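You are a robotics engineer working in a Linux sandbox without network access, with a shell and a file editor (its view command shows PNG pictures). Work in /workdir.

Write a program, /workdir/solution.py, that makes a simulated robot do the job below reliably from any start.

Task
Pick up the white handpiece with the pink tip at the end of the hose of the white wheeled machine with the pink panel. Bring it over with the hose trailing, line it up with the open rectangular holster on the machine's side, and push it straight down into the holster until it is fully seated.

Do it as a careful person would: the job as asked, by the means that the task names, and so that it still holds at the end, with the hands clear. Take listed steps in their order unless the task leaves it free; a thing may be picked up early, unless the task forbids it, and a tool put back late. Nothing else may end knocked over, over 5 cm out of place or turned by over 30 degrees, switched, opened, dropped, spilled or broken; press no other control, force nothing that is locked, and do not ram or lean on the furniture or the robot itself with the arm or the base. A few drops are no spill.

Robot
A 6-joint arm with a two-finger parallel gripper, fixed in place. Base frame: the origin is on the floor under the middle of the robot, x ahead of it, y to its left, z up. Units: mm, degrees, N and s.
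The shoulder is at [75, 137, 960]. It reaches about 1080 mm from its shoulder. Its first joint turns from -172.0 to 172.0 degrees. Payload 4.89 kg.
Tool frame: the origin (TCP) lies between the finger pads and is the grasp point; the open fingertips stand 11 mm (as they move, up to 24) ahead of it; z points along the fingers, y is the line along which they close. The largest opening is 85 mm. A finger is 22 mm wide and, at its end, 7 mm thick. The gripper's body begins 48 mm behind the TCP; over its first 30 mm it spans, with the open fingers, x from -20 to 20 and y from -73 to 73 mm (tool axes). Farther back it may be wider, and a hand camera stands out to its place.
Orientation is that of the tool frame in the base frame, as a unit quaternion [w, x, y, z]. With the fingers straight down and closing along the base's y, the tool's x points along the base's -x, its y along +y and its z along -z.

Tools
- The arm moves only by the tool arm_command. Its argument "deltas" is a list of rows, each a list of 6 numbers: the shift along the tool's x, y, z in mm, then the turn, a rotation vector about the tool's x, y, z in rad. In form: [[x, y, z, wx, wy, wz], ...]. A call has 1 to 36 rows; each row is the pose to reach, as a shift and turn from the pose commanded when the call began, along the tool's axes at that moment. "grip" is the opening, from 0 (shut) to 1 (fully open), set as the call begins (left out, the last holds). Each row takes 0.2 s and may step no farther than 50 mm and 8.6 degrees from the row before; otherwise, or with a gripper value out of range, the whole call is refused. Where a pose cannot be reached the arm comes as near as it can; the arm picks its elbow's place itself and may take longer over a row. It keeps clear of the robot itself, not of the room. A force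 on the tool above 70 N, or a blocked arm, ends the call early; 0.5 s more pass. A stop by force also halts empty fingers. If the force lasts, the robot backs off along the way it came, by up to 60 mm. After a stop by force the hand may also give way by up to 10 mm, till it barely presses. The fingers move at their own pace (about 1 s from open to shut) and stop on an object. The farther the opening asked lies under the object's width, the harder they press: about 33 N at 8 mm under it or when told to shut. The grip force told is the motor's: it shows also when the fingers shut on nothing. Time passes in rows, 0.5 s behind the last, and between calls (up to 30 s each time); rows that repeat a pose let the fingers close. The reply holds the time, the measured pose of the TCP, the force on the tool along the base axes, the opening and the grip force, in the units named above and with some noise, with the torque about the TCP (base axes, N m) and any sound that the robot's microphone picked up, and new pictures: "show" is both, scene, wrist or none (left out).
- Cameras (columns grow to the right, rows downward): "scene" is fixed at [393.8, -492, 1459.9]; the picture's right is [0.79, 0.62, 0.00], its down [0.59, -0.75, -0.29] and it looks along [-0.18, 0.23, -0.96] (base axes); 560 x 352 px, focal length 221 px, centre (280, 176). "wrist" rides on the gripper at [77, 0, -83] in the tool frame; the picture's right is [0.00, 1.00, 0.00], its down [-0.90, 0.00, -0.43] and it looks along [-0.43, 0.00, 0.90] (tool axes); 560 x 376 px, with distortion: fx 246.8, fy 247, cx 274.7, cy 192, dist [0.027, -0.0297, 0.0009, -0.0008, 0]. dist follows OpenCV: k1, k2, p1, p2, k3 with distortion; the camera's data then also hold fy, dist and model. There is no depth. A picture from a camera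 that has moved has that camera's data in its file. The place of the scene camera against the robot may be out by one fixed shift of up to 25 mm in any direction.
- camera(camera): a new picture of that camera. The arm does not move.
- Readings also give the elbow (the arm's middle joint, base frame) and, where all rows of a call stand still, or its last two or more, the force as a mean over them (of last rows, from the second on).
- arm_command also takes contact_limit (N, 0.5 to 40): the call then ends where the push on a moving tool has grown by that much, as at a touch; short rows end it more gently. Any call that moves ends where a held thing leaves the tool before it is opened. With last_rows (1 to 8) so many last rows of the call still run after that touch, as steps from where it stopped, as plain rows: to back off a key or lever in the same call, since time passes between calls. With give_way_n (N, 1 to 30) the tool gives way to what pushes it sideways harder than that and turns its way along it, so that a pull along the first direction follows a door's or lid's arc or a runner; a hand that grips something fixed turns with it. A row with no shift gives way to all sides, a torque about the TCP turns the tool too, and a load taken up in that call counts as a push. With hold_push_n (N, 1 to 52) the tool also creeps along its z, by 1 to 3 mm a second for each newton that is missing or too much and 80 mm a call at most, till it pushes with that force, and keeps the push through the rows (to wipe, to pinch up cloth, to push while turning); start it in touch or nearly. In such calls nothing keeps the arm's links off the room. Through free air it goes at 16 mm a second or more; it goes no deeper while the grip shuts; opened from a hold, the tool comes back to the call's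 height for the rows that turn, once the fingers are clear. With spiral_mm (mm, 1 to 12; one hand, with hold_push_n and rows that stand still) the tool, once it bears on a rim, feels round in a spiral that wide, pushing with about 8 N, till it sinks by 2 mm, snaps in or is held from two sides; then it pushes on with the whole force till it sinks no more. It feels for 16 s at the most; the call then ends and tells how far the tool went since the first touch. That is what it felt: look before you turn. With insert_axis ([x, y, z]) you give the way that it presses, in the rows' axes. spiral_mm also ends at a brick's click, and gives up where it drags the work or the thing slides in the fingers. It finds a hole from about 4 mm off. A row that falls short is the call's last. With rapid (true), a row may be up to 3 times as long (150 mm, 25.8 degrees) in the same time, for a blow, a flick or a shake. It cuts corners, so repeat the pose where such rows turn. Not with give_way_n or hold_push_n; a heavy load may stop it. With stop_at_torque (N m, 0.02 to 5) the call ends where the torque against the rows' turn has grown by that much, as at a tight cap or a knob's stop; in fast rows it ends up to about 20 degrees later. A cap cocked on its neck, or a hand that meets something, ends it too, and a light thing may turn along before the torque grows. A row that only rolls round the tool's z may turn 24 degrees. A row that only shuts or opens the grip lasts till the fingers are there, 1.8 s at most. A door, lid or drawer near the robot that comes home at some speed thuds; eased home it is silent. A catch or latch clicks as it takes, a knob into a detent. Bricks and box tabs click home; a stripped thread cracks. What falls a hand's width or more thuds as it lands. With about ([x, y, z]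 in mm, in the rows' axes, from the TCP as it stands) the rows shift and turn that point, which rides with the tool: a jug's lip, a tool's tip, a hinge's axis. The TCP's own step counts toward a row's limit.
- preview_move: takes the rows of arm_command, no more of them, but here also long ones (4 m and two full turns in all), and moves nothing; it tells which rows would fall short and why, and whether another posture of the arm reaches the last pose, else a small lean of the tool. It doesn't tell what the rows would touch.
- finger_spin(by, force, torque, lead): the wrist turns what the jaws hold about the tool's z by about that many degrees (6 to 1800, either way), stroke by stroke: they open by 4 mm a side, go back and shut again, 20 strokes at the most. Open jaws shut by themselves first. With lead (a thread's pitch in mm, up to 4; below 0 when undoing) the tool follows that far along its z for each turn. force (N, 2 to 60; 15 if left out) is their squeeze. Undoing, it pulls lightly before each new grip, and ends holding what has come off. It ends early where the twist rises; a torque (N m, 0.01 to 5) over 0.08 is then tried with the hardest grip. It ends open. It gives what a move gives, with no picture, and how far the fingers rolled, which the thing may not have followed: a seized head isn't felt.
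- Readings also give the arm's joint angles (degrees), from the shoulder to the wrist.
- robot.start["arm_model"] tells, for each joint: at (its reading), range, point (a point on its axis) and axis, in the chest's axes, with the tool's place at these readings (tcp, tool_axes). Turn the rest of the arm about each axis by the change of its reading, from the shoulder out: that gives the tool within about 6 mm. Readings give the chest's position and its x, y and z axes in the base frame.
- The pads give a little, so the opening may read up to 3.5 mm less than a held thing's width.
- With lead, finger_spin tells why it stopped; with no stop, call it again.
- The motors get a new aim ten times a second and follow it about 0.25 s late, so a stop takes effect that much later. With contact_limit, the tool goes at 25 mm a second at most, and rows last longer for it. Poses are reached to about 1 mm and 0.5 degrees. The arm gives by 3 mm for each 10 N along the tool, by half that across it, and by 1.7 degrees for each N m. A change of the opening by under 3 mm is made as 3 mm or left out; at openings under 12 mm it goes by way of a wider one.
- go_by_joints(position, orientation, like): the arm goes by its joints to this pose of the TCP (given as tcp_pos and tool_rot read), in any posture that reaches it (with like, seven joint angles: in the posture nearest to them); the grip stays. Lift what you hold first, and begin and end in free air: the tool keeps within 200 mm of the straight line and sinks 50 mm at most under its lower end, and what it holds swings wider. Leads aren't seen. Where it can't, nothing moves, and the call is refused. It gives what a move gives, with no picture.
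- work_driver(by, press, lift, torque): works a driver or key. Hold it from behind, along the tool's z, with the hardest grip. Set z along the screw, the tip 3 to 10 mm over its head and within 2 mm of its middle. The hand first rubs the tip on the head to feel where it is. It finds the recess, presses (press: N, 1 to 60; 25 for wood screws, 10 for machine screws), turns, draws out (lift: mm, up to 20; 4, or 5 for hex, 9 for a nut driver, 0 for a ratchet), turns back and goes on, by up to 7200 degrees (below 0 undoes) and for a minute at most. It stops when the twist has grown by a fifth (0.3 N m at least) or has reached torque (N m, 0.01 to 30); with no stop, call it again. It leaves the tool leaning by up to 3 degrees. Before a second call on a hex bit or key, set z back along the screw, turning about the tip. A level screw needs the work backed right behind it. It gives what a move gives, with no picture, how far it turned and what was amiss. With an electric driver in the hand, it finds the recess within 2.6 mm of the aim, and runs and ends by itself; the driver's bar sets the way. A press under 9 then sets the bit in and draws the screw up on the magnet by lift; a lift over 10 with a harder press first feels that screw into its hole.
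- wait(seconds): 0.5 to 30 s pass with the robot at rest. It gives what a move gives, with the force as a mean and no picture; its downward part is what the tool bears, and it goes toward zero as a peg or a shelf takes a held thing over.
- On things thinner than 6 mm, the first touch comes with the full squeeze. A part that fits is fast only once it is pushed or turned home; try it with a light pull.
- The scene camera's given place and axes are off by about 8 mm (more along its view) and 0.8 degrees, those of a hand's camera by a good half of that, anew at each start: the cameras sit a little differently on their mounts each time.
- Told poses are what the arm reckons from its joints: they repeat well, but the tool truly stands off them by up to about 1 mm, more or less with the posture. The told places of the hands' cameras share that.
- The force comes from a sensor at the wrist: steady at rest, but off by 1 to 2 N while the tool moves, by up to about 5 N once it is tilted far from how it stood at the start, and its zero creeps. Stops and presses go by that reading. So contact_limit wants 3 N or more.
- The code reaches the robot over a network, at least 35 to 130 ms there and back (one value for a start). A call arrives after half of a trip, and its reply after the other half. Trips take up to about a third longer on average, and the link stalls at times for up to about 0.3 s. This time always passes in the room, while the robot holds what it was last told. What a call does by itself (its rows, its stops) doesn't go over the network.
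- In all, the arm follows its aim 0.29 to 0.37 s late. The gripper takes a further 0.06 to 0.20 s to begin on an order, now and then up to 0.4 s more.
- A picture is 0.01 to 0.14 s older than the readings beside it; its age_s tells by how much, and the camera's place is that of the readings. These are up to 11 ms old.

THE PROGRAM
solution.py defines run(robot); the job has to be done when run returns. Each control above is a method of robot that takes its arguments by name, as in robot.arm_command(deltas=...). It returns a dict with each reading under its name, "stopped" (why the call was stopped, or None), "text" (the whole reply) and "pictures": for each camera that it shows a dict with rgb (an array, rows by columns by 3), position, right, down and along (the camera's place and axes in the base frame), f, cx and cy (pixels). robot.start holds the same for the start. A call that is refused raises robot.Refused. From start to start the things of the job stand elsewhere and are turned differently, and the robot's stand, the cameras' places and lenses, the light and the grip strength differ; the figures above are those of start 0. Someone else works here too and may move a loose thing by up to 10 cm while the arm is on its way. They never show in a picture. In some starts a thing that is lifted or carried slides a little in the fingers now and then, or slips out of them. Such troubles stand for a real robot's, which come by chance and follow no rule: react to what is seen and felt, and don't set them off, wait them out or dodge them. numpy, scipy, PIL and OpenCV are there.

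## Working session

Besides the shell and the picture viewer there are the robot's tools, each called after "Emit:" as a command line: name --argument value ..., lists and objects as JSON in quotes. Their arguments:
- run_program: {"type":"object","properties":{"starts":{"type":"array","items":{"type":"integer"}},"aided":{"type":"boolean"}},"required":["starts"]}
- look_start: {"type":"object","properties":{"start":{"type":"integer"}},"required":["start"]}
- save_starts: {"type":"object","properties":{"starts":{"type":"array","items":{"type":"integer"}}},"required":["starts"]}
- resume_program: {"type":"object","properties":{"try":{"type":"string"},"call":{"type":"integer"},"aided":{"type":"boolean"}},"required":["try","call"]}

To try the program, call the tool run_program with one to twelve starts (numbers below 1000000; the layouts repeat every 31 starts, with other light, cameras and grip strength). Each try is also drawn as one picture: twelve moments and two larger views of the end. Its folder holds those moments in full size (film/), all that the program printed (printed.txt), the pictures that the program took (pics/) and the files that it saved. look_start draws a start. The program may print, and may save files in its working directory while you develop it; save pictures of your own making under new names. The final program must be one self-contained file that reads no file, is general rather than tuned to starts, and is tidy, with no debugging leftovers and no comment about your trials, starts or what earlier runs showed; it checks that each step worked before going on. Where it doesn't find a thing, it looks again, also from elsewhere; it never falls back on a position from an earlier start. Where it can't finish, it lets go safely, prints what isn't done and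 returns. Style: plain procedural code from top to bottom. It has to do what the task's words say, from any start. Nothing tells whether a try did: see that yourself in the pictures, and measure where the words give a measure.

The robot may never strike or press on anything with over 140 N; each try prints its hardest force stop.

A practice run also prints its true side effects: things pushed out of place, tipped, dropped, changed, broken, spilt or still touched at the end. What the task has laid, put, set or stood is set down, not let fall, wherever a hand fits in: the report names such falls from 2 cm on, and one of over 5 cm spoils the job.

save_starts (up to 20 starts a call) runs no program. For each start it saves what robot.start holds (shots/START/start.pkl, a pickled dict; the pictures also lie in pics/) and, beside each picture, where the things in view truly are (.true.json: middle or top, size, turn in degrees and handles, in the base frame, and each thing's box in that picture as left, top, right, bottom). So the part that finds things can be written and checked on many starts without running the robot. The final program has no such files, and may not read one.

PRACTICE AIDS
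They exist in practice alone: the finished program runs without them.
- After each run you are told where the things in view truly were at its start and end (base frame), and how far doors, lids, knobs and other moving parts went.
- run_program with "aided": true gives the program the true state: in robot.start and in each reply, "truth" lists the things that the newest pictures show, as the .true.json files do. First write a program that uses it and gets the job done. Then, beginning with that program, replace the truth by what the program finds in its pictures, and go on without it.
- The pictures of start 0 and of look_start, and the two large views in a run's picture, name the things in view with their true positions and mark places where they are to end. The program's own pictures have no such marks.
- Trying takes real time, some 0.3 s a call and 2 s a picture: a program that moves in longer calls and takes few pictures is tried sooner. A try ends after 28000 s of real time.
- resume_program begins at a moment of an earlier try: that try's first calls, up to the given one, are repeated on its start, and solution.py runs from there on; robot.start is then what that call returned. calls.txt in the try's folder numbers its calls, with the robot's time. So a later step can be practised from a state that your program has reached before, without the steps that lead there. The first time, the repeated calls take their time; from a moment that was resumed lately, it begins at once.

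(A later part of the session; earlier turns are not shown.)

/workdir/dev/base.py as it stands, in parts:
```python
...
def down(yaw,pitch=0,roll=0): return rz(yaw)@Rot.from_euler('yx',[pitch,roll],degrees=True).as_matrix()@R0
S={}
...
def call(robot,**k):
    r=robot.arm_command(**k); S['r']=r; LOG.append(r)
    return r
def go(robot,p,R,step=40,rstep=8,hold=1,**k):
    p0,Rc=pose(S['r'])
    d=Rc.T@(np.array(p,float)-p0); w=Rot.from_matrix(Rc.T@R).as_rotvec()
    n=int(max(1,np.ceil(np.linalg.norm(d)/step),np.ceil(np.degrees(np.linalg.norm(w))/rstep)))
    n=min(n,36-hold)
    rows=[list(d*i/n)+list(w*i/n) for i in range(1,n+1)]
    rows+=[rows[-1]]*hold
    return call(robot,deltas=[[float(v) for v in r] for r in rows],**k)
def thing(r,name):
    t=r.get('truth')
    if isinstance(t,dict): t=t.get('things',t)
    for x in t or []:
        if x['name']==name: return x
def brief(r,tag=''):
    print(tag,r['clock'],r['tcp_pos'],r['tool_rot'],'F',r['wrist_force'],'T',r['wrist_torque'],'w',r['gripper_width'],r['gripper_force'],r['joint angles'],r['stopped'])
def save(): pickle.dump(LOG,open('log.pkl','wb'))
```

View /workdir/dev/a.png

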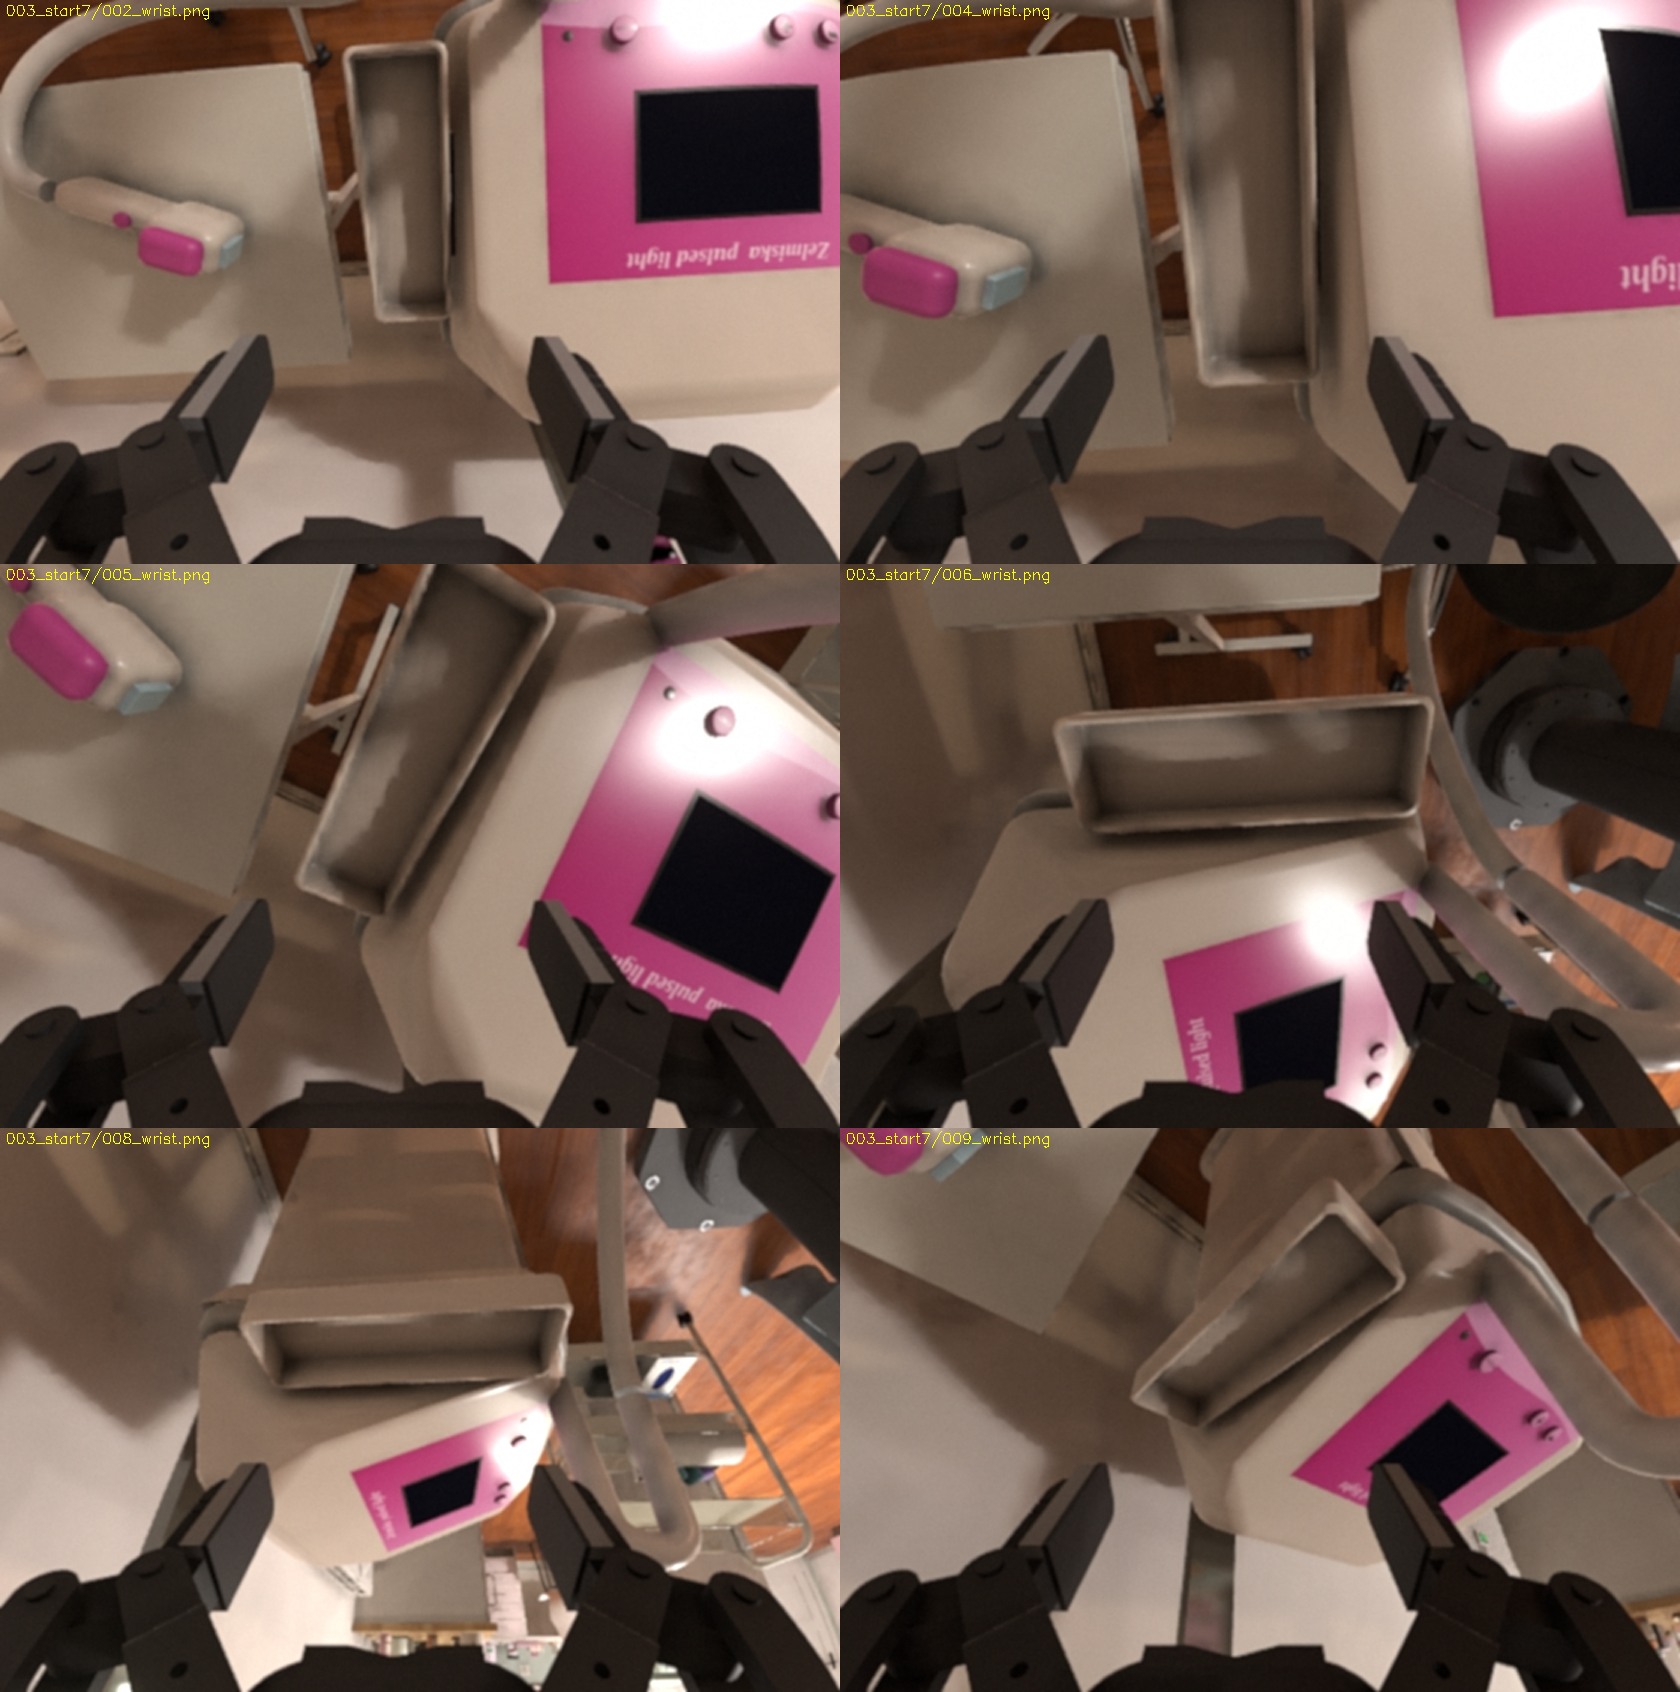

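View /workdir/dev/b.png

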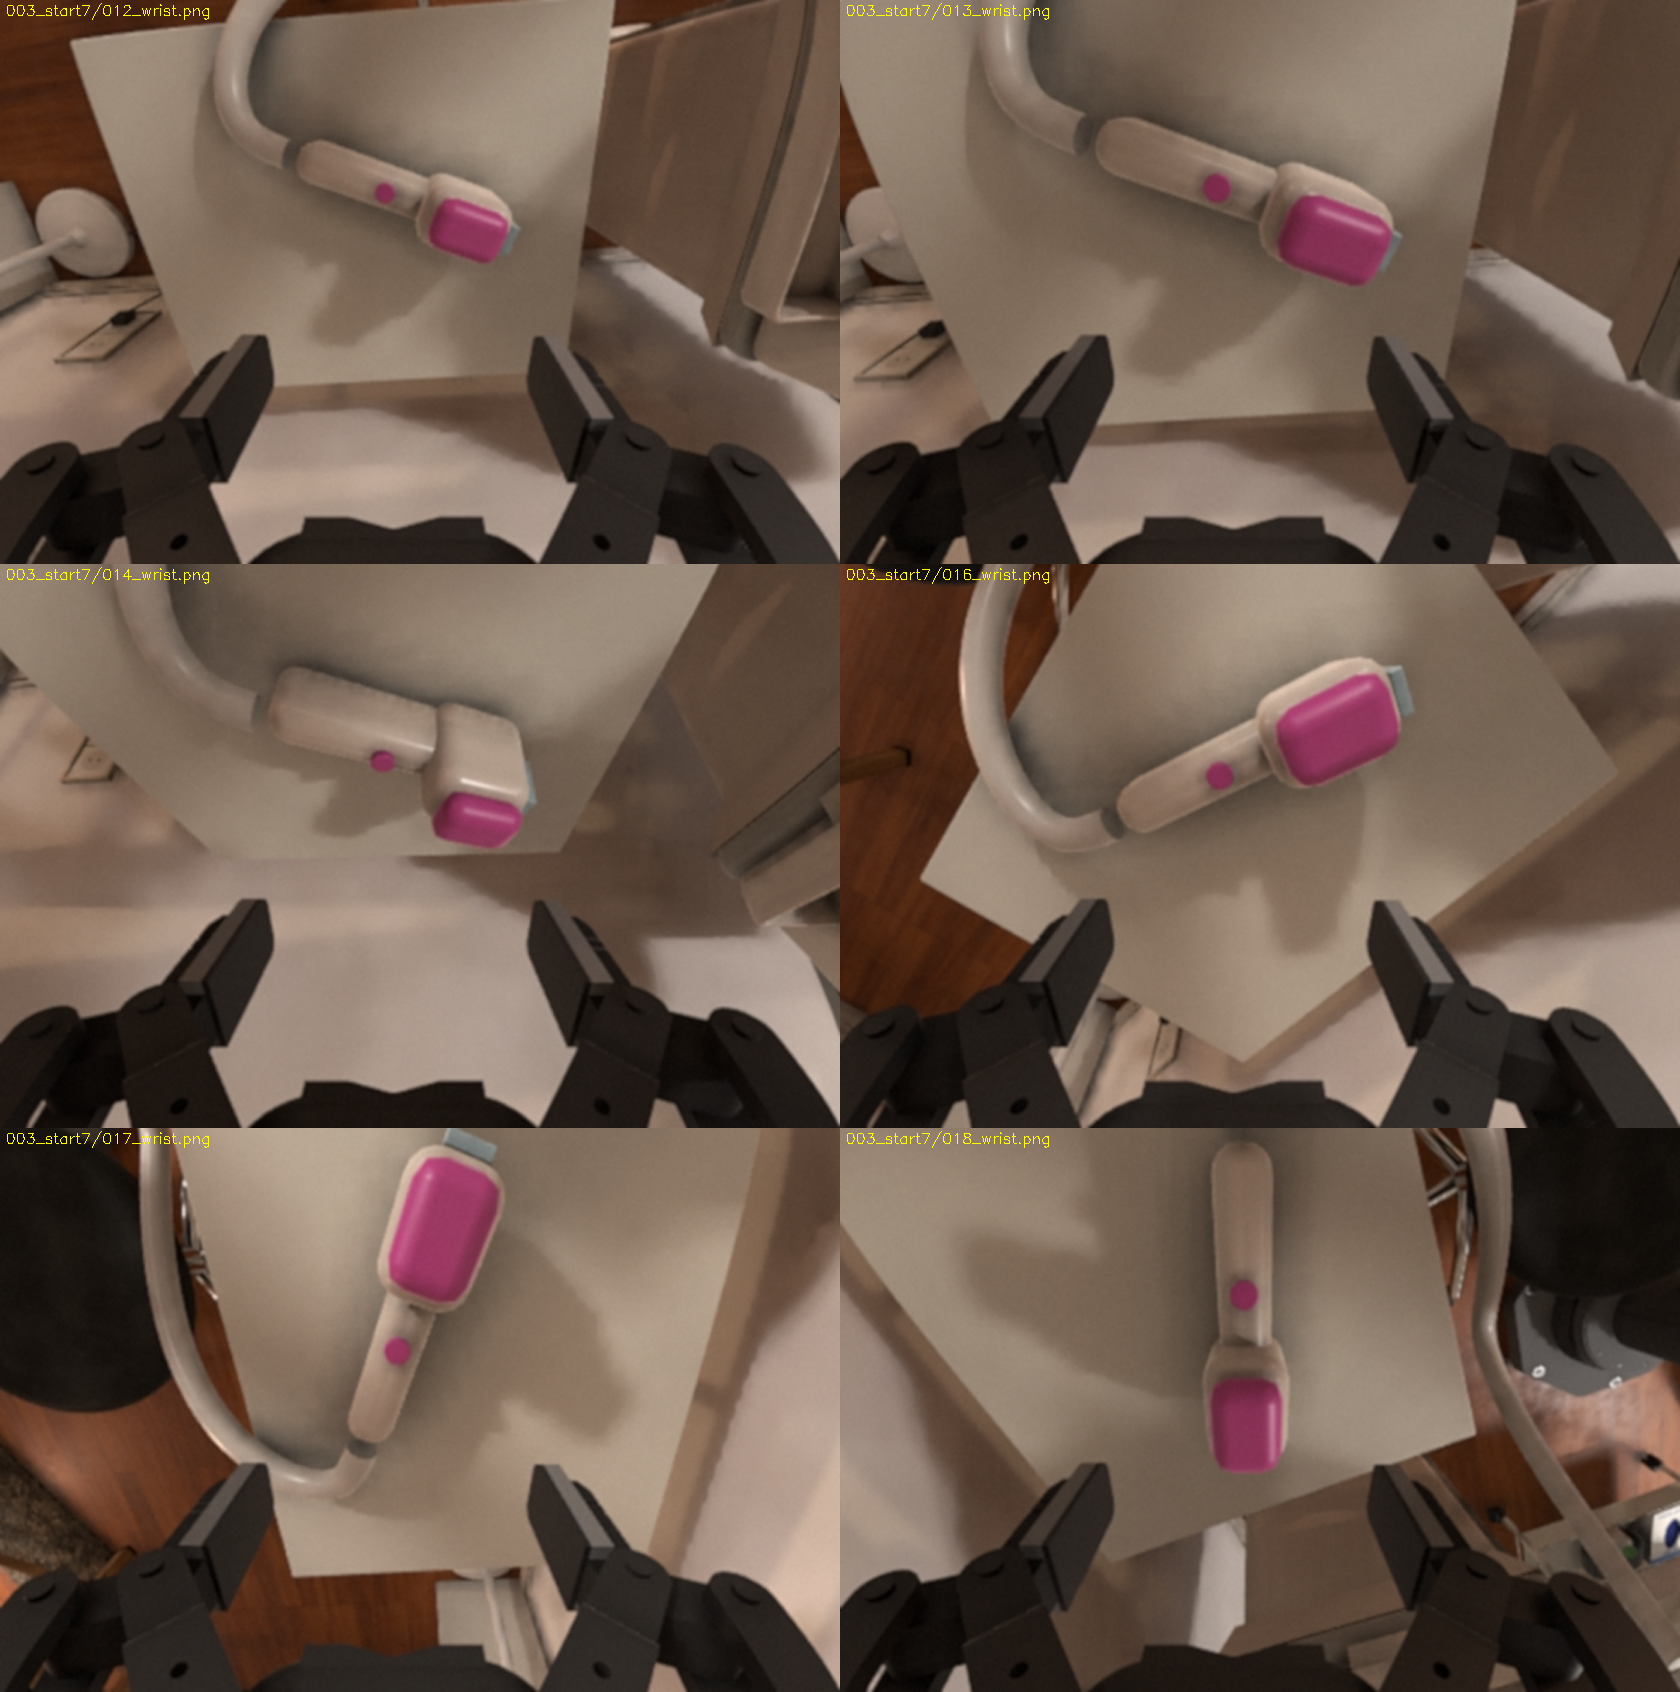

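```bash
cd /workdir; cat > dev/geo.py <<'E'
import numpy as np, cv2, pickle
from scipy.spatial.transform import Rotation as Rot
def rz(d): return Rot.from_euler('z',d,degrees=True).as_matrix()
def project(pic,P):
    P=np.asarray(P,float)-pic['position']
    x=P@pic['right'];y=P@pic['down'];z=P@pic['along']
    x=x/z;y=y/z
    k1,k2,p1,p2,k3=pic.get('dist',np.zeros(5))
    r2=x*x+y*y; g=1+r2*(k1+r2*(k2+r2*k3))
    xd=x*g+2*p1*x*y+p2*(r2+2*x*x); yd=y*g+p1*(r2+2*y*y)+2*p2*x*y
    return np.stack([pic['f']*xd+pic['cx'],pic.get('fy',pic['f'])*yd+pic['cy']],-1)
def rect(pic,o,a,b,ra,rb,s=4):
    A,B=np.meshgrid(np.arange(ra[0],ra[1],1/s),np.arange(rb[1],rb[0],-1/s))
    uv=project(pic,o+A[...,None]*a+B[...,None]*b).astype(np.float32)
    im=cv2.remap(pic['rgb'][:,:,::-1].copy(),uv[...,0],uv[...,1],cv2.INTER_CUBIC)
    im=np.clip(im*1.3,0,255).astype(np.uint8)
    for x in range(int(np.ceil(ra[0]/10))*10,ra[1],10):
        for y in range(int(np.ceil(rb[0]/10))*10,rb[1],10):
            cv2.circle(im,(int((x-ra[0])*s),int((rb[1]-y)*s)),2 if x%50==0 and y%50==0 else 1,(0,0,255) if x==0 or y==0 else (0,255,0),-1)
    return im
E
python3 - <<'E'
import sys; sys.path.insert(0,'dev')
from geo import *
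L=pickle.load(open('runs/003_start7/log.pkl','rb'))
P=[r['pictures']['wrist'] for r in L if r.get('pictures')]
R=rz(72); o=np.array([784,-362,662.])
ims=[]
for i in [7,9,10,11]:
    ims.append(np.hstack([rect(P[i],o+[0,0,h],R[:,0],R[:,1],(-110,110),(-40,40),3.7) for h in (45,93)]))
ims.append(np.hstack([rect(P[8],o+R[:,1]*h,R[:,0],R[:,2],(-110,110),(-20,120),3.7) for h in (15,22)]))
cv2.imwrite('dev/a.png',np.vstack(ims))
R=rz(5); o=np.array([739,-99,779.])
ims=[]
for i in [0,2,3,4]:
    ims.append(np.hstack([rect(P[i],o+[0,0,h],R[:,0],R[:,1],(-110,110),(-45,55),3.7) for h in (0,-30)]))
cv2.imwrite('dev/b.png',np.vstack(ims))
E
```

```text
(no output)
```

View /workdir/dev/a.png

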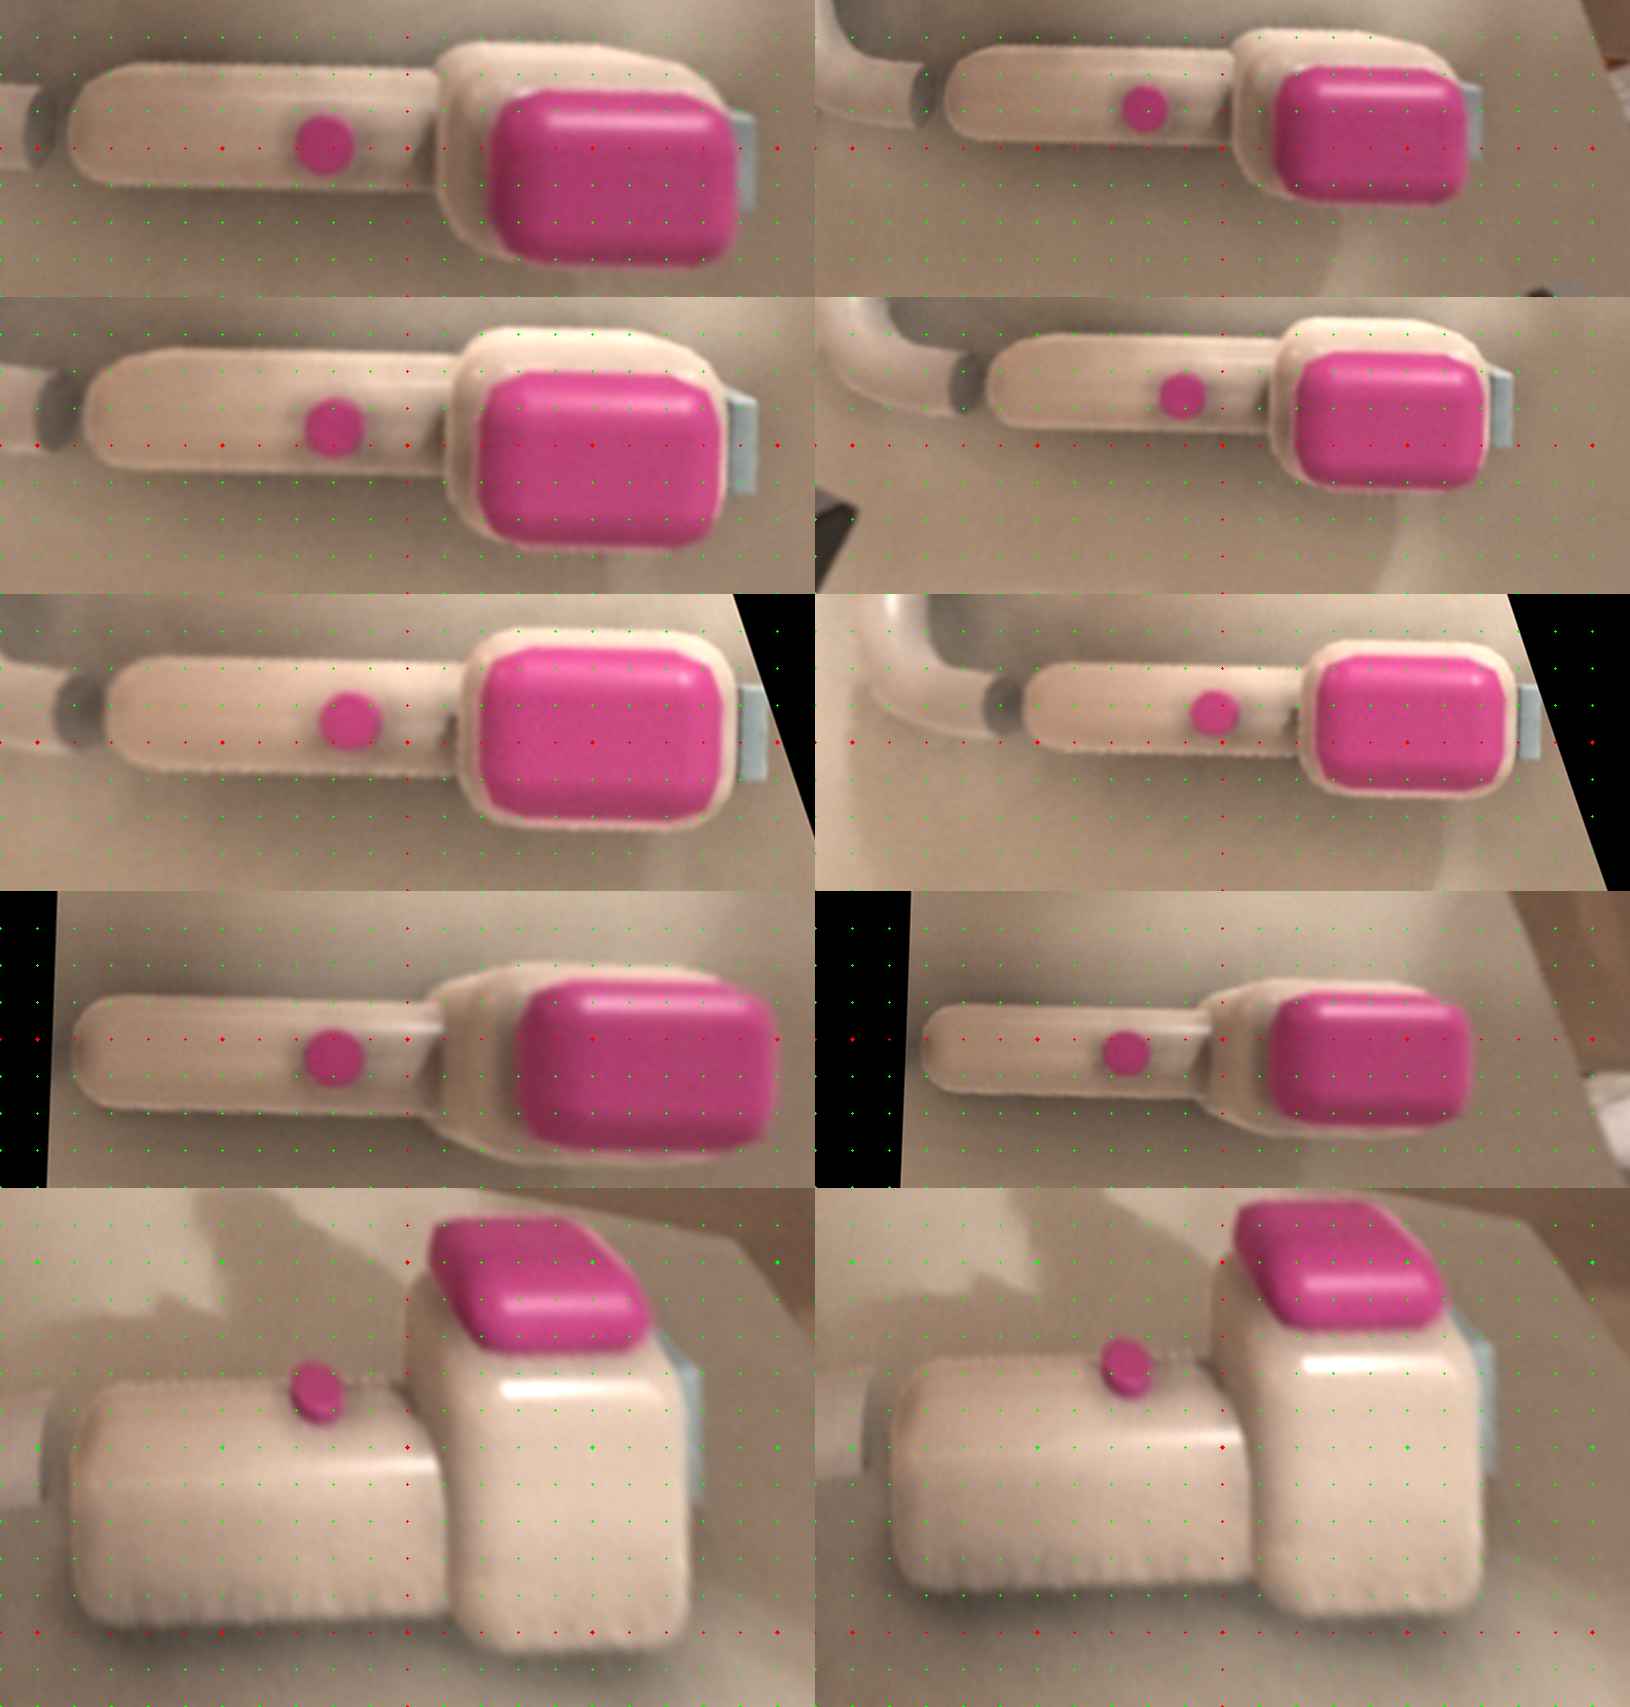

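View /workdir/dev/b.png

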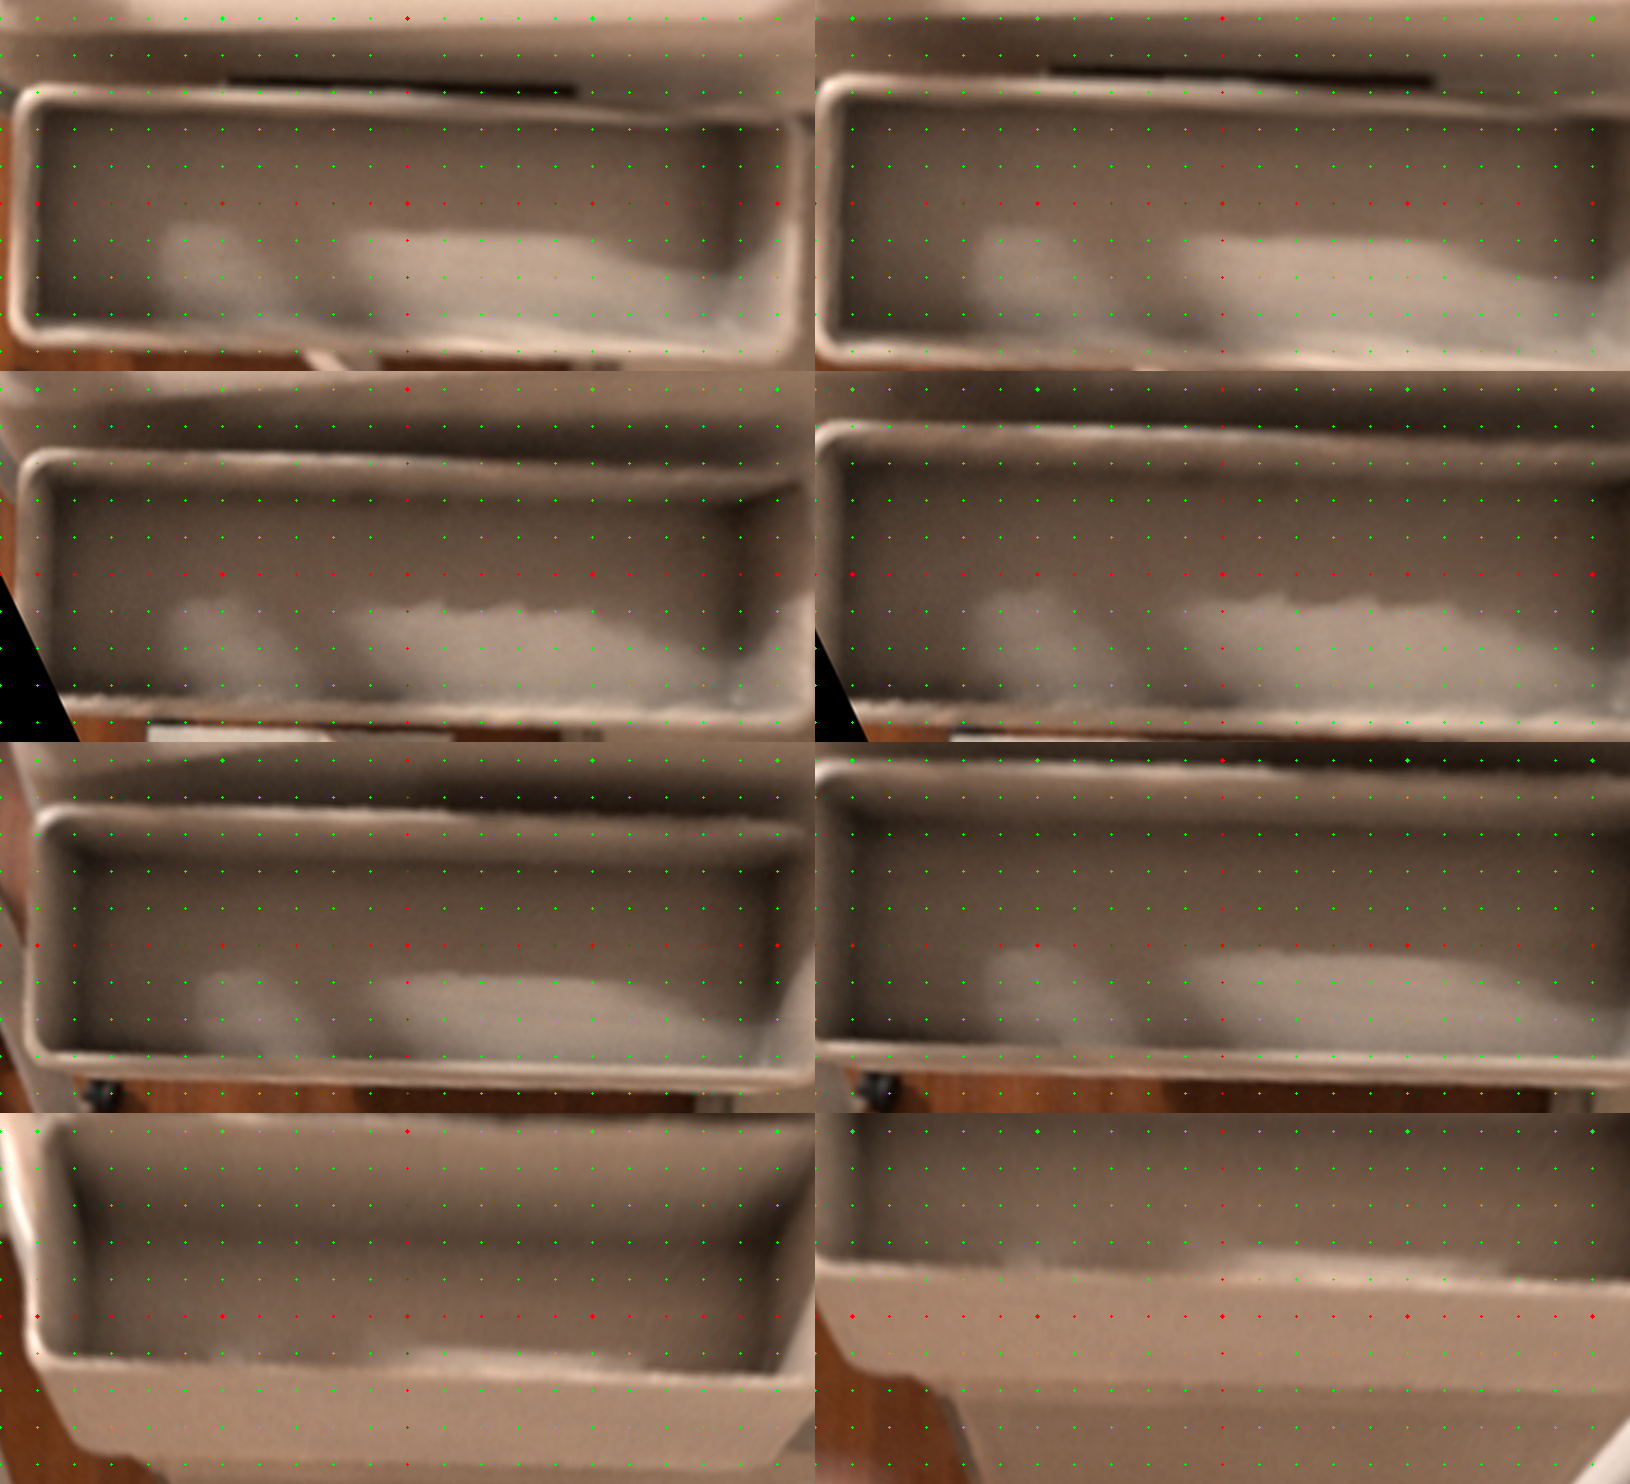

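```bash
cd /workdir; cat dev/base.py > solution.py; cat >> solution.py <<'E'
def hpinfo(r):
    h=thing(r,'light pulse handpiece'); t=thing(r,'handpiece trigger button')
    print('      hp',h and (h['centre'],h['yaw'],h['tilt'],h['foot_top_z']),t and (t['centre'],t['axis'],t['now']))
def run(robot):
    r=S['r']=robot.start
    r=go(robot,[650,-300,1080],down(0),show='wrist')
    hp=thing(r,'light pulse handpiece'); ho=thing(r,'handpiece holster')
    c=np.array(hp['centre']); t=np.array(ho['top']); a=hp['yaw']+90; b=ho['yaw']+90
    if a>130: a-=360
    U,W=38,64
    g=c+rz(a)@[U,0,W-50]
    def step(tag,p,R,**k):
        r=go(robot,p,R,**k); brief(r,tag)
        if 'show' in k: hpinfo(r)
        return r
    step('over',g+[0,0,200],down(a))
    step('over',g+[0,0,80],down(a),show='wrist',hold=3)
    step('at',g,down(a),step=15,show='wrist',hold=3)
    r=call(robot,deltas=[[0]*6]*6,grip=0,show='both'); brief(r,'grip'); hpinfo(r)
    step('lift',g+[0,0,30],down(a),step=8,show='wrist',hold=3)
    e=t+rz(b)@[U,0,W]
    step('lift',[g[0],g[1],e[2]+70],down(a),step=15,show='both',hold=3)
    step('turn',[g[0],g[1],e[2]+70],down(b),rstep=5,show='both',hold=3)
    step('carry',e+[0,0,70],down(b),step=20,show='both',hold=3)
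    step('low',e+[0,0,40],down(b),step=10,show='both',hold=3)
    r=step('in',e+[0,0,-10],down(b),step=4,show='both',contact_limit=6,hold=0); print(r['text'])
    r=robot.wait(seconds=0.5); brief(r,'wait')
    r=call(robot,deltas=[[0]*6]*10,hold_push_n=15,show='both'); brief(r,'push'); hpinfo(r); print(r['text'])
    r=call(robot,deltas=[[0]*6]*10,hold_push_n=30,show='both'); brief(r,'push'); hpinfo(r); print(r['text'])
    r=call(robot,deltas=[[0]*6]*10,hold_push_n=3); brief(r,'push'); print(r['text'])
    r=call(robot,deltas=[[0]*6]*5,grip=0.7,show='both'); brief(r,'open'); hpinfo(r)
    step('up',e+[0,0,120],down(b),step=10,show='both',hold=3)
    save()
E
```

```text
(no output)
```

Emit:
run_program --starts '[7]' --aided true

```text
start 7: the program ran to its end; ended at 47 s after 17 calls; force stops 0; side effects: none; picture: runs/004_start7/film.png
truly, at the start (base frame, mm): light pulse handpiece middle [784.0, -362.0, 712.0], turned -18.0 degrees; handpiece holster top [739.0, -99.0, 779.0], turned -85.0 degrees; light pulse machine minus button middle [614.0, 191.0, 789.0], slid to -0.0 (shut 0.0, open 4.0); light pulse machine plus button middle [618.0, 151.0, 789.0], slid to -0.0 (shut 0.0, open 4.0); light pulse machine ready button middle [627.0, 41.0, 789.0], slid to -0.0 (shut 0.0, open 4.0)
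truly, at the end (base frame, mm): light pulse handpiece middle [738.0, -99.0, 832.0], turned -80.0 degrees; handpiece holster top [739.0, -98.0, 779.0], turned -86.0 degrees; handpiece trigger button middle [721.0, -102.0, 838.0], slid to -0.0 (shut 0.0, open 4.0); light pulse machine ready button middle [627.0, 42.0, 789.0], slid to -0.0 (shut 0.0, open 4.0); light pulse machine plus button middle [618.0, 152.0, 789.0], slid to -0.0 (shut 0.0, open 4.0); light pulse machine minus button middle [615.0, 192.0, 789.0], slid to -0.0 (shut 0.0, open 4.0); handpiece hose middle [547.0, -96.0, 652.0]
truly, parts that move: light pulse machine minus button slides from 0 (shut) to 4 (open) mm: -0 at the start, -0 to -0 on the way, -0 at the end; light pulse machine plus button slides from 0 (shut) to 4 (open) mm: -0 at the start, -0 to -0 on the way, -0 at the end; light pulse machine ready button slides from 0 (shut) to 4 (open) mm: -0 at the start, -0 to -0 on the way, -0 at the end; handpiece trigger button slides from 0 (shut) to 4 (open) mm: -0 at the start, -0 to -0 on the way, -0 at the end
80.0]) ([723.0, -105.0, 834.0], [0.0, -0.02, -1.0], -0.0)
clock: 36.0
tcp_pos: [778.6, -94.9, 845.2]
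tool_rot: [-0.001, -0.061, 0.998, -0.005]
wrist_force: [-1.8, -4.1, 9.5]
mean force: [-3.01, -4.15, 7.32]
wrist_torque: [-0.33, 0.05, 1.07]
gripper_width: 50.8
gripper_force: 33.7
joint angles: [-17.9, 40.2, 0.0, 80.1, 120.4, 90.6, -24.9]
elbow: [323.0, -78.1, 1285.0]
joints allow a turn about the tool's z of: [190.0, -150.0]
chest position: [-0.2, -0.2, 960.0]
chest axes: [[1.0, 0.0, 0.0003], [0.0, 1.0, 0.0001], [-0.0003, -0.0001, 1.0]]
push 38.7 [779.3, -95.8, 844.4] [0.001, -0.058, 0.998, -0.002] F [-3.0, -5.6, 24.9] T [0.02, 0.18, 0.97] w 51.2 34.1 [-18.1, 40.3, 0.0, 80.1, 120.6, 90.2, -24.9] None
      hp ([740.0, -103.0, 829.0], -80.0, 0, [779.0, 879.0]) ([724.0, -106.0, 834.0], [0.0, 0.0, -1.0], -0.0)
clock: 38.7
tcp_pos: [779.3, -95.8, 844.4]
tool_rot: [0.001, -0.058, 0.998, -0.002]
wrist_force: [-3.0, -5.6, 24.9]
mean force: [-3.69, -5.1, 21.83]
wrist_torque: [0.02, 0.18, 0.97]
gripper_width: 51.2
gripper_force: 34.1
joint angles: [-18.1, 40.3, 0.0, 80.1, 120.6, 90.2, -24.9]
elbow: [324.0, -78.9, 1284.2]
joints allow a turn about the tool's z of: [190.0, -150.0]
chest position: [-0.7, 0.1, 959.9]
chest axes: [[1.0, 0.0, 0.0007], [0.0, 1.0, 0.0001], [-0.0007, -0.0001, 1.0]]
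push 41.4 [778.2, -94.3, 845.0] [-0.006, -0.058, 0.998, -0.009] F [-0.6, -3.7, -3.9] T [-0.53, 0.24, 0.88] w 51.2 34.0 [-17.7, 40.3, 0.0, 79.9, 119.9, 91.2, -24.4] None
clock: 41.4
tcp_pos: [778.2, -94.3, 845.0]
tool_rot: [-0.006, -0.058, 0.998, -0.009]
wrist_force: [-0.6, -3.7, -3.9]
mean force: [-0.42, -4.04, 0.06]
wrist_torque: [-0.53, 0.24, 0.88]
gripper_width: 51.2
gripper_force: 34.0
joint angles: [-17.7, 40.3, 0.0, 79.9, 119.9, 91.2, -24.4]
elbow: [324.2, -77.1, 1283.9]
joints allow a turn about the tool's z of: [190.0, -150.0]
chest position: [0.0, 0.1, 960.0]
chest axes: [[1.0, 0.0, -0.0001], [0.0, 1.0, 0.0001], [0.0001, -0.0001, 1.0]]
open 43.5 [778.6, -93.5, 844.3] [0.002, -0.045, 0.999, 0.002] F [0.4, 1.5, 1.1] T [0.02, -0.03, 0.01] w 59.5 0.9 [-18.2, 40.1, 0.0, 80.4, 120.6, 89.7, -23.3] None
      hp ([738.0, -99.0, 831.0], -81.0, 5, [779.0, 883.0]) ([721.0, -102.0, 836.0], [0.01, -0.09, -1.0], -0.0)
up 47.2 [776.2, -95.8, 962.2] [-0.001, -0.045, 0.999, -0.001] F [0.7, 0.0, -0.2] T [0.0, 0.09, 0.0] w 59.5 0.1 [-18.3, 33.5, 0.0, 72.9, 106.3, 90.1, -23.4] None
      hp ([738.0, -99.0, 832.0], -80.0, 5, [779.0, 886.0]) ([721.0, -102.0, 838.0], [0.0, -0.09, -1.0], -0.0)
```

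```bash
cd /workdir; cat runs/004_start7/printed.txt | grep -v -E '^(chest|elbow|joint|tool_rot|gripper|clock|tcp_pos|wrist_)'
```

```text
over 6.5 [795.2, -325.3, 925.2] [-0.003, -0.588, 0.809, 0.003] F [-0.4, 0.0, 0.2] T [-0.02, -0.07, 0.01] w 85.2 0.0 [-33.4, 47.1, 0.0, 54.9, 101.5, 90.2, -105.4] None
over 8.4 [796.2, -326.4, 806.6] [0.002, -0.588, 0.809, -0.002] F [0.3, -0.3, 0.7] T [0.04, 0.04, 0.0] w 85.2 0.1 [-33.5, 52.9, 0.0, 62.5, 115.6, 89.9, -105.5] None
      hp ([784.0, -362.0, 712.0], -18.0, 0, [662.0, 762.0]) ([779.0, -378.0, 717.0], [0.0, 0.0, -1.0], -0.0)
at 10.9 [795.6, -325.5, 725.2] [0.001, -0.588, 0.809, 0.0] F [-0.2, -0.2, 0.5] T [0.03, -0.03, 0.01] w 85.2 0.0 [-33.5, 58.8, 0.0, 64.2, 123.0, 89.9, -105.5] None
      hp ([784.0, -362.0, 712.0], -18.0, 0, [662.0, 762.0]) ([779.0, -378.0, 717.0], [0.0, 0.0, -1.0], -0.0)
grip 13.6 [796.1, -325.5, 725.7] [-0.001, -0.587, 0.809, -0.002] F [0.1, 0.2, 0.4] T [0.06, -0.18, -0.02] w 50.4 33.6 [-33.4, 58.8, 0.0, 64.1, 123.0, 90.1, -105.3] None
      hp ([783.0, -361.0, 712.0], -18.0, 0, [662.0, 762.0]) ([778.0, -378.0, 717.0], [0.0, 0.0, -1.0], -0.0)
lift 15.7 [795.4, -326.1, 755.7] [0.0, -0.588, 0.809, 0.002] F [0.1, 0.0, -6.8] T [0.37, -0.15, -0.1] w 50.1 33.2 [-33.5, 56.5, 0.0, 63.5, 119.9, 89.9, -105.5] None
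      hp ([783.0, -362.0, 741.0], -18.0, 1, [689.0, 793.0]) ([778.0, -379.0, 746.0], [-0.01, 0.02, -1.0], -0.0)
lift 19.2 [795.7, -325.3, 913.5] [0.002, -0.587, 0.81, 0.002] F [-0.1, 0.5, -7.7] T [0.39, -0.27, -0.16] w 50.1 33.0 [-33.5, 47.3, 0.0, 56.3, 103.6, 89.8, -105.5] None
      hp ([784.0, -362.0, 891.0], -18.0, 12, [824.0, 958.0]) ([779.0, -379.0, 893.0], [0.06, 0.19, -0.98], -0.0)
turn 23.3 [796.0, -327.7, 913.3] [-0.005, -0.055, 0.998, -0.012] F [-0.1, -2.0, -5.9] T [-0.58, -0.01, 0.67] w 50.1 33.6 [-33.2, 47.4, 0.0, 56.3, 104.1, 91.3, -39.5] None
      hp ([758.0, -333.0, 892.0], -83.0, 11, [825.0, 958.0]) ([740.0, -335.0, 894.0], [0.19, 0.0, -0.98], -0.0)
carry 27.0 [781.2, -95.0, 916.9] [-0.006, -0.046, 0.999, -0.005] F [-0.6, -4.8, -4.4] T [-0.78, 0.24, 0.92] w 50.1 33.5 [-17.9, 36.4, 0.0, 74.9, 110.9, 90.7, -23.2] None
      hp ([743.0, -99.0, 896.0], -84.0, 11, [830.0, 962.0]) ([725.0, -101.0, 898.0], [0.18, 0.01, -0.98], -0.0)
low 29.2 [776.8, -94.5, 883.0] [-0.004, -0.044, 0.999, -0.001] F [-0.6, -3.8, -4.4] T [-0.94, 0.41, 0.99] w 50.4 33.6 [-18.1, 37.6, 0.0, 78.2, 115.5, 90.3, -23.2] None
      hp ([738.0, -99.0, 862.0], -84.0, 10, [797.0, 927.0]) ([721.0, -101.0, 864.0], [0.18, 0.01, -0.98], -0.0)
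in 32.2 [778.5, -94.6, 846.1] [-0.007, -0.06, 0.998, -0.008] F [-0.3, -4.2, -4.2] T [-0.75, 0.26, 0.95] w 50.8 34.2 [-17.7, 40.3, 0.0, 79.6, 119.5, 91.2, -24.6] stopped in row 12: the force on the tool changed by as much as was asked; the commanded pose now lies on the row's line, as far along as the tool got
      hp ([739.0, -102.0, 831.0], -80.0, 2, [779.0, 883.0]) ([723.0, -105.0, 836.0], [-0.01, -0.02, -1.0], -0.0)
stopped in row 12: the force on the tool changed by as much as was asked; the commanded pose now lies on the row's line, as far along as the tool got
wait 33.3 [778.4, -94.5, 846.1] [-0.007, -0.06, 0.998, -0.008] F [-0.8, -4.0, -4.0] T [-0.73, 0.23, 0.97] w 50.8 33.9 [-17.7, 40.3, 0.0, 79.6, 119.5, 91.2, -24.6] None
push 36.0 [778.6, -94.9, 845.2] [-0.001, -0.061, 0.998, -0.005] F [-1.8, -4.1, 9.5] T [-0.33, 0.05, 1.07] w 50.8 33.7 [-17.9, 40.2, 0.0, 80.1, 120.4, 90.6, -24.9] None
      hp ([740.0, -102.0, 829.0], -80.0, 1, [779.0, 880.0]) ([723.0, -105.0, 834.0], [0.0, -0.02, -1.0], -0.0)
mean force: [-3.01, -4.15, 7.32]
push 38.7 [779.3, -95.8, 844.4] [0.001, -0.058, 0.998, -0.002] F [-3.0, -5.6, 24.9] T [0.02, 0.18, 0.97] w 51.2 34.1 [-18.1, 40.3, 0.0, 80.1, 120.6, 90.2, -24.9] None
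      hp ([740.0, -103.0, 829.0], -80.0, 0, [779.0, 879.0]) ([724.0, -106.0, 834.0], [0.0, 0.0, -1.0], -0.0)
mean force: [-3.69, -5.1, 21.83]
push 41.4 [778.2, -94.3, 845.0] [-0.006, -0.058, 0.998, -0.009] F [-0.6, -3.7, -3.9] T [-0.53, 0.24, 0.88] w 51.2 34.0 [-17.7, 40.3, 0.0, 79.9, 119.9, 91.2, -24.4] None
mean force: [-0.42, -4.04, 0.06]
open 43.5 [778.6, -93.5, 844.3] [0.002, -0.045, 0.999, 0.002] F [0.4, 1.5, 1.1] T [0.02, -0.03, 0.01] w 59.5 0.9 [-18.2, 40.1, 0.0, 80.4, 120.6, 89.7, -23.3] None
      hp ([738.0, -99.0, 831.0], -81.0, 5, [779.0, 883.0]) ([721.0, -102.0, 836.0], [0.01, -0.09, -1.0], -0.0)
up 47.2 [776.2, -95.8, 962.2] [-0.001, -0.045, 0.999, -0.001] F [0.7, 0.0, -0.2] T [0.0, 0.09, 0.0] w 59.5 0.1 [-18.3, 33.5, 0.0, 72.9, 106.3, 90.1, -23.4] None
      hp ([738.0, -99.0, 832.0], -80.0, 5, [779.0, 886.0]) ([721.0, -102.0, 838.0], [0.0, -0.09, -1.0], -0.0)
```

View /workdir/runs/004_start7/film.png

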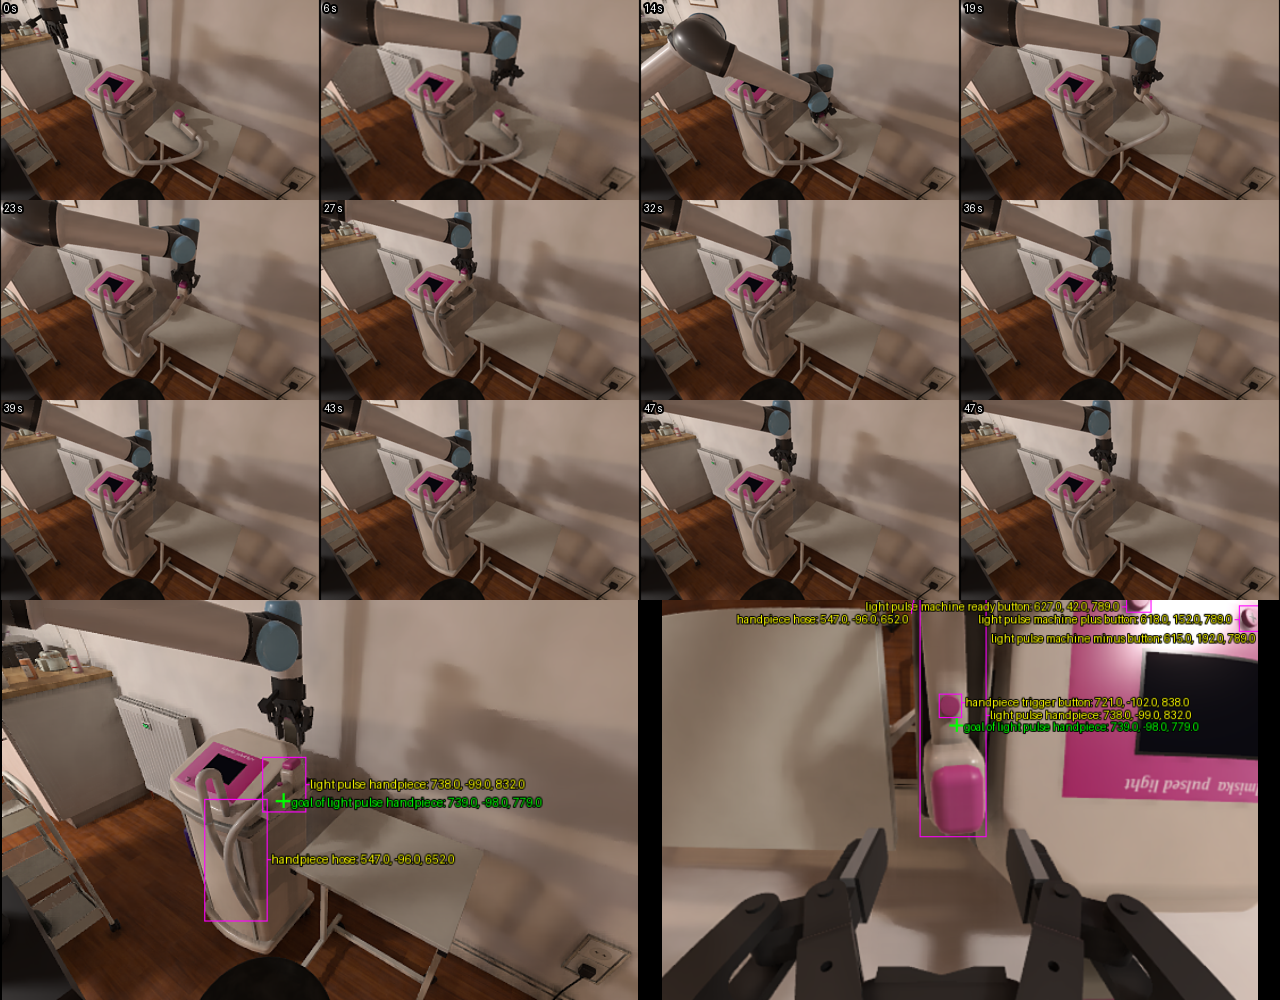

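```bash
cd /workdir; ls runs/004_start7/pics runs/004_start7/film | tr '\n' ' '
```

```text
runs/004_start7/film: 00_0s.png 01_6s.png 02_14s.png 03_19s.png 04_23s.png 05_27s.png 06_32s.png 07_36s.png 08_39s.png 09_43s.png 10_47s.png 11_47s.png  runs/004_start7/pics: 000_scene.json 000_scene.png 000_wrist.json 000_wrist.png 001_wrist.json 001_wrist.png 004_wrist.json 004_wrist.png 005_wrist.json 005_wrist.png 006_scene.json 006_scene.png 006_wrist.json 006_wrist.png 007_wrist.json 007_wrist.png 008_scene.json 008_scene.png 008_wrist.json 008_wrist.png 009_scene.json 009_scene.png 009_wrist.json 009_wrist.png 010_scene.json 010_scene.png 010_wrist.json 010_wrist.png 011_scene.json 011_scene.png 011_wrist.json 011_wrist.png 012_scene.json 012_scene.png 012_wrist.json 012_wrist.png 014_scene.json 014_scene.png 014_wrist.json 014_wrist.png 015_scene.json 015_scene.png 015_wrist.json 015_wrist.png 017_scene.json 017_scene.png 017_wrist.json 017_wrist.png 018_scene.json 018_scene.png 018_wrist.json 018_wrist.png 
```

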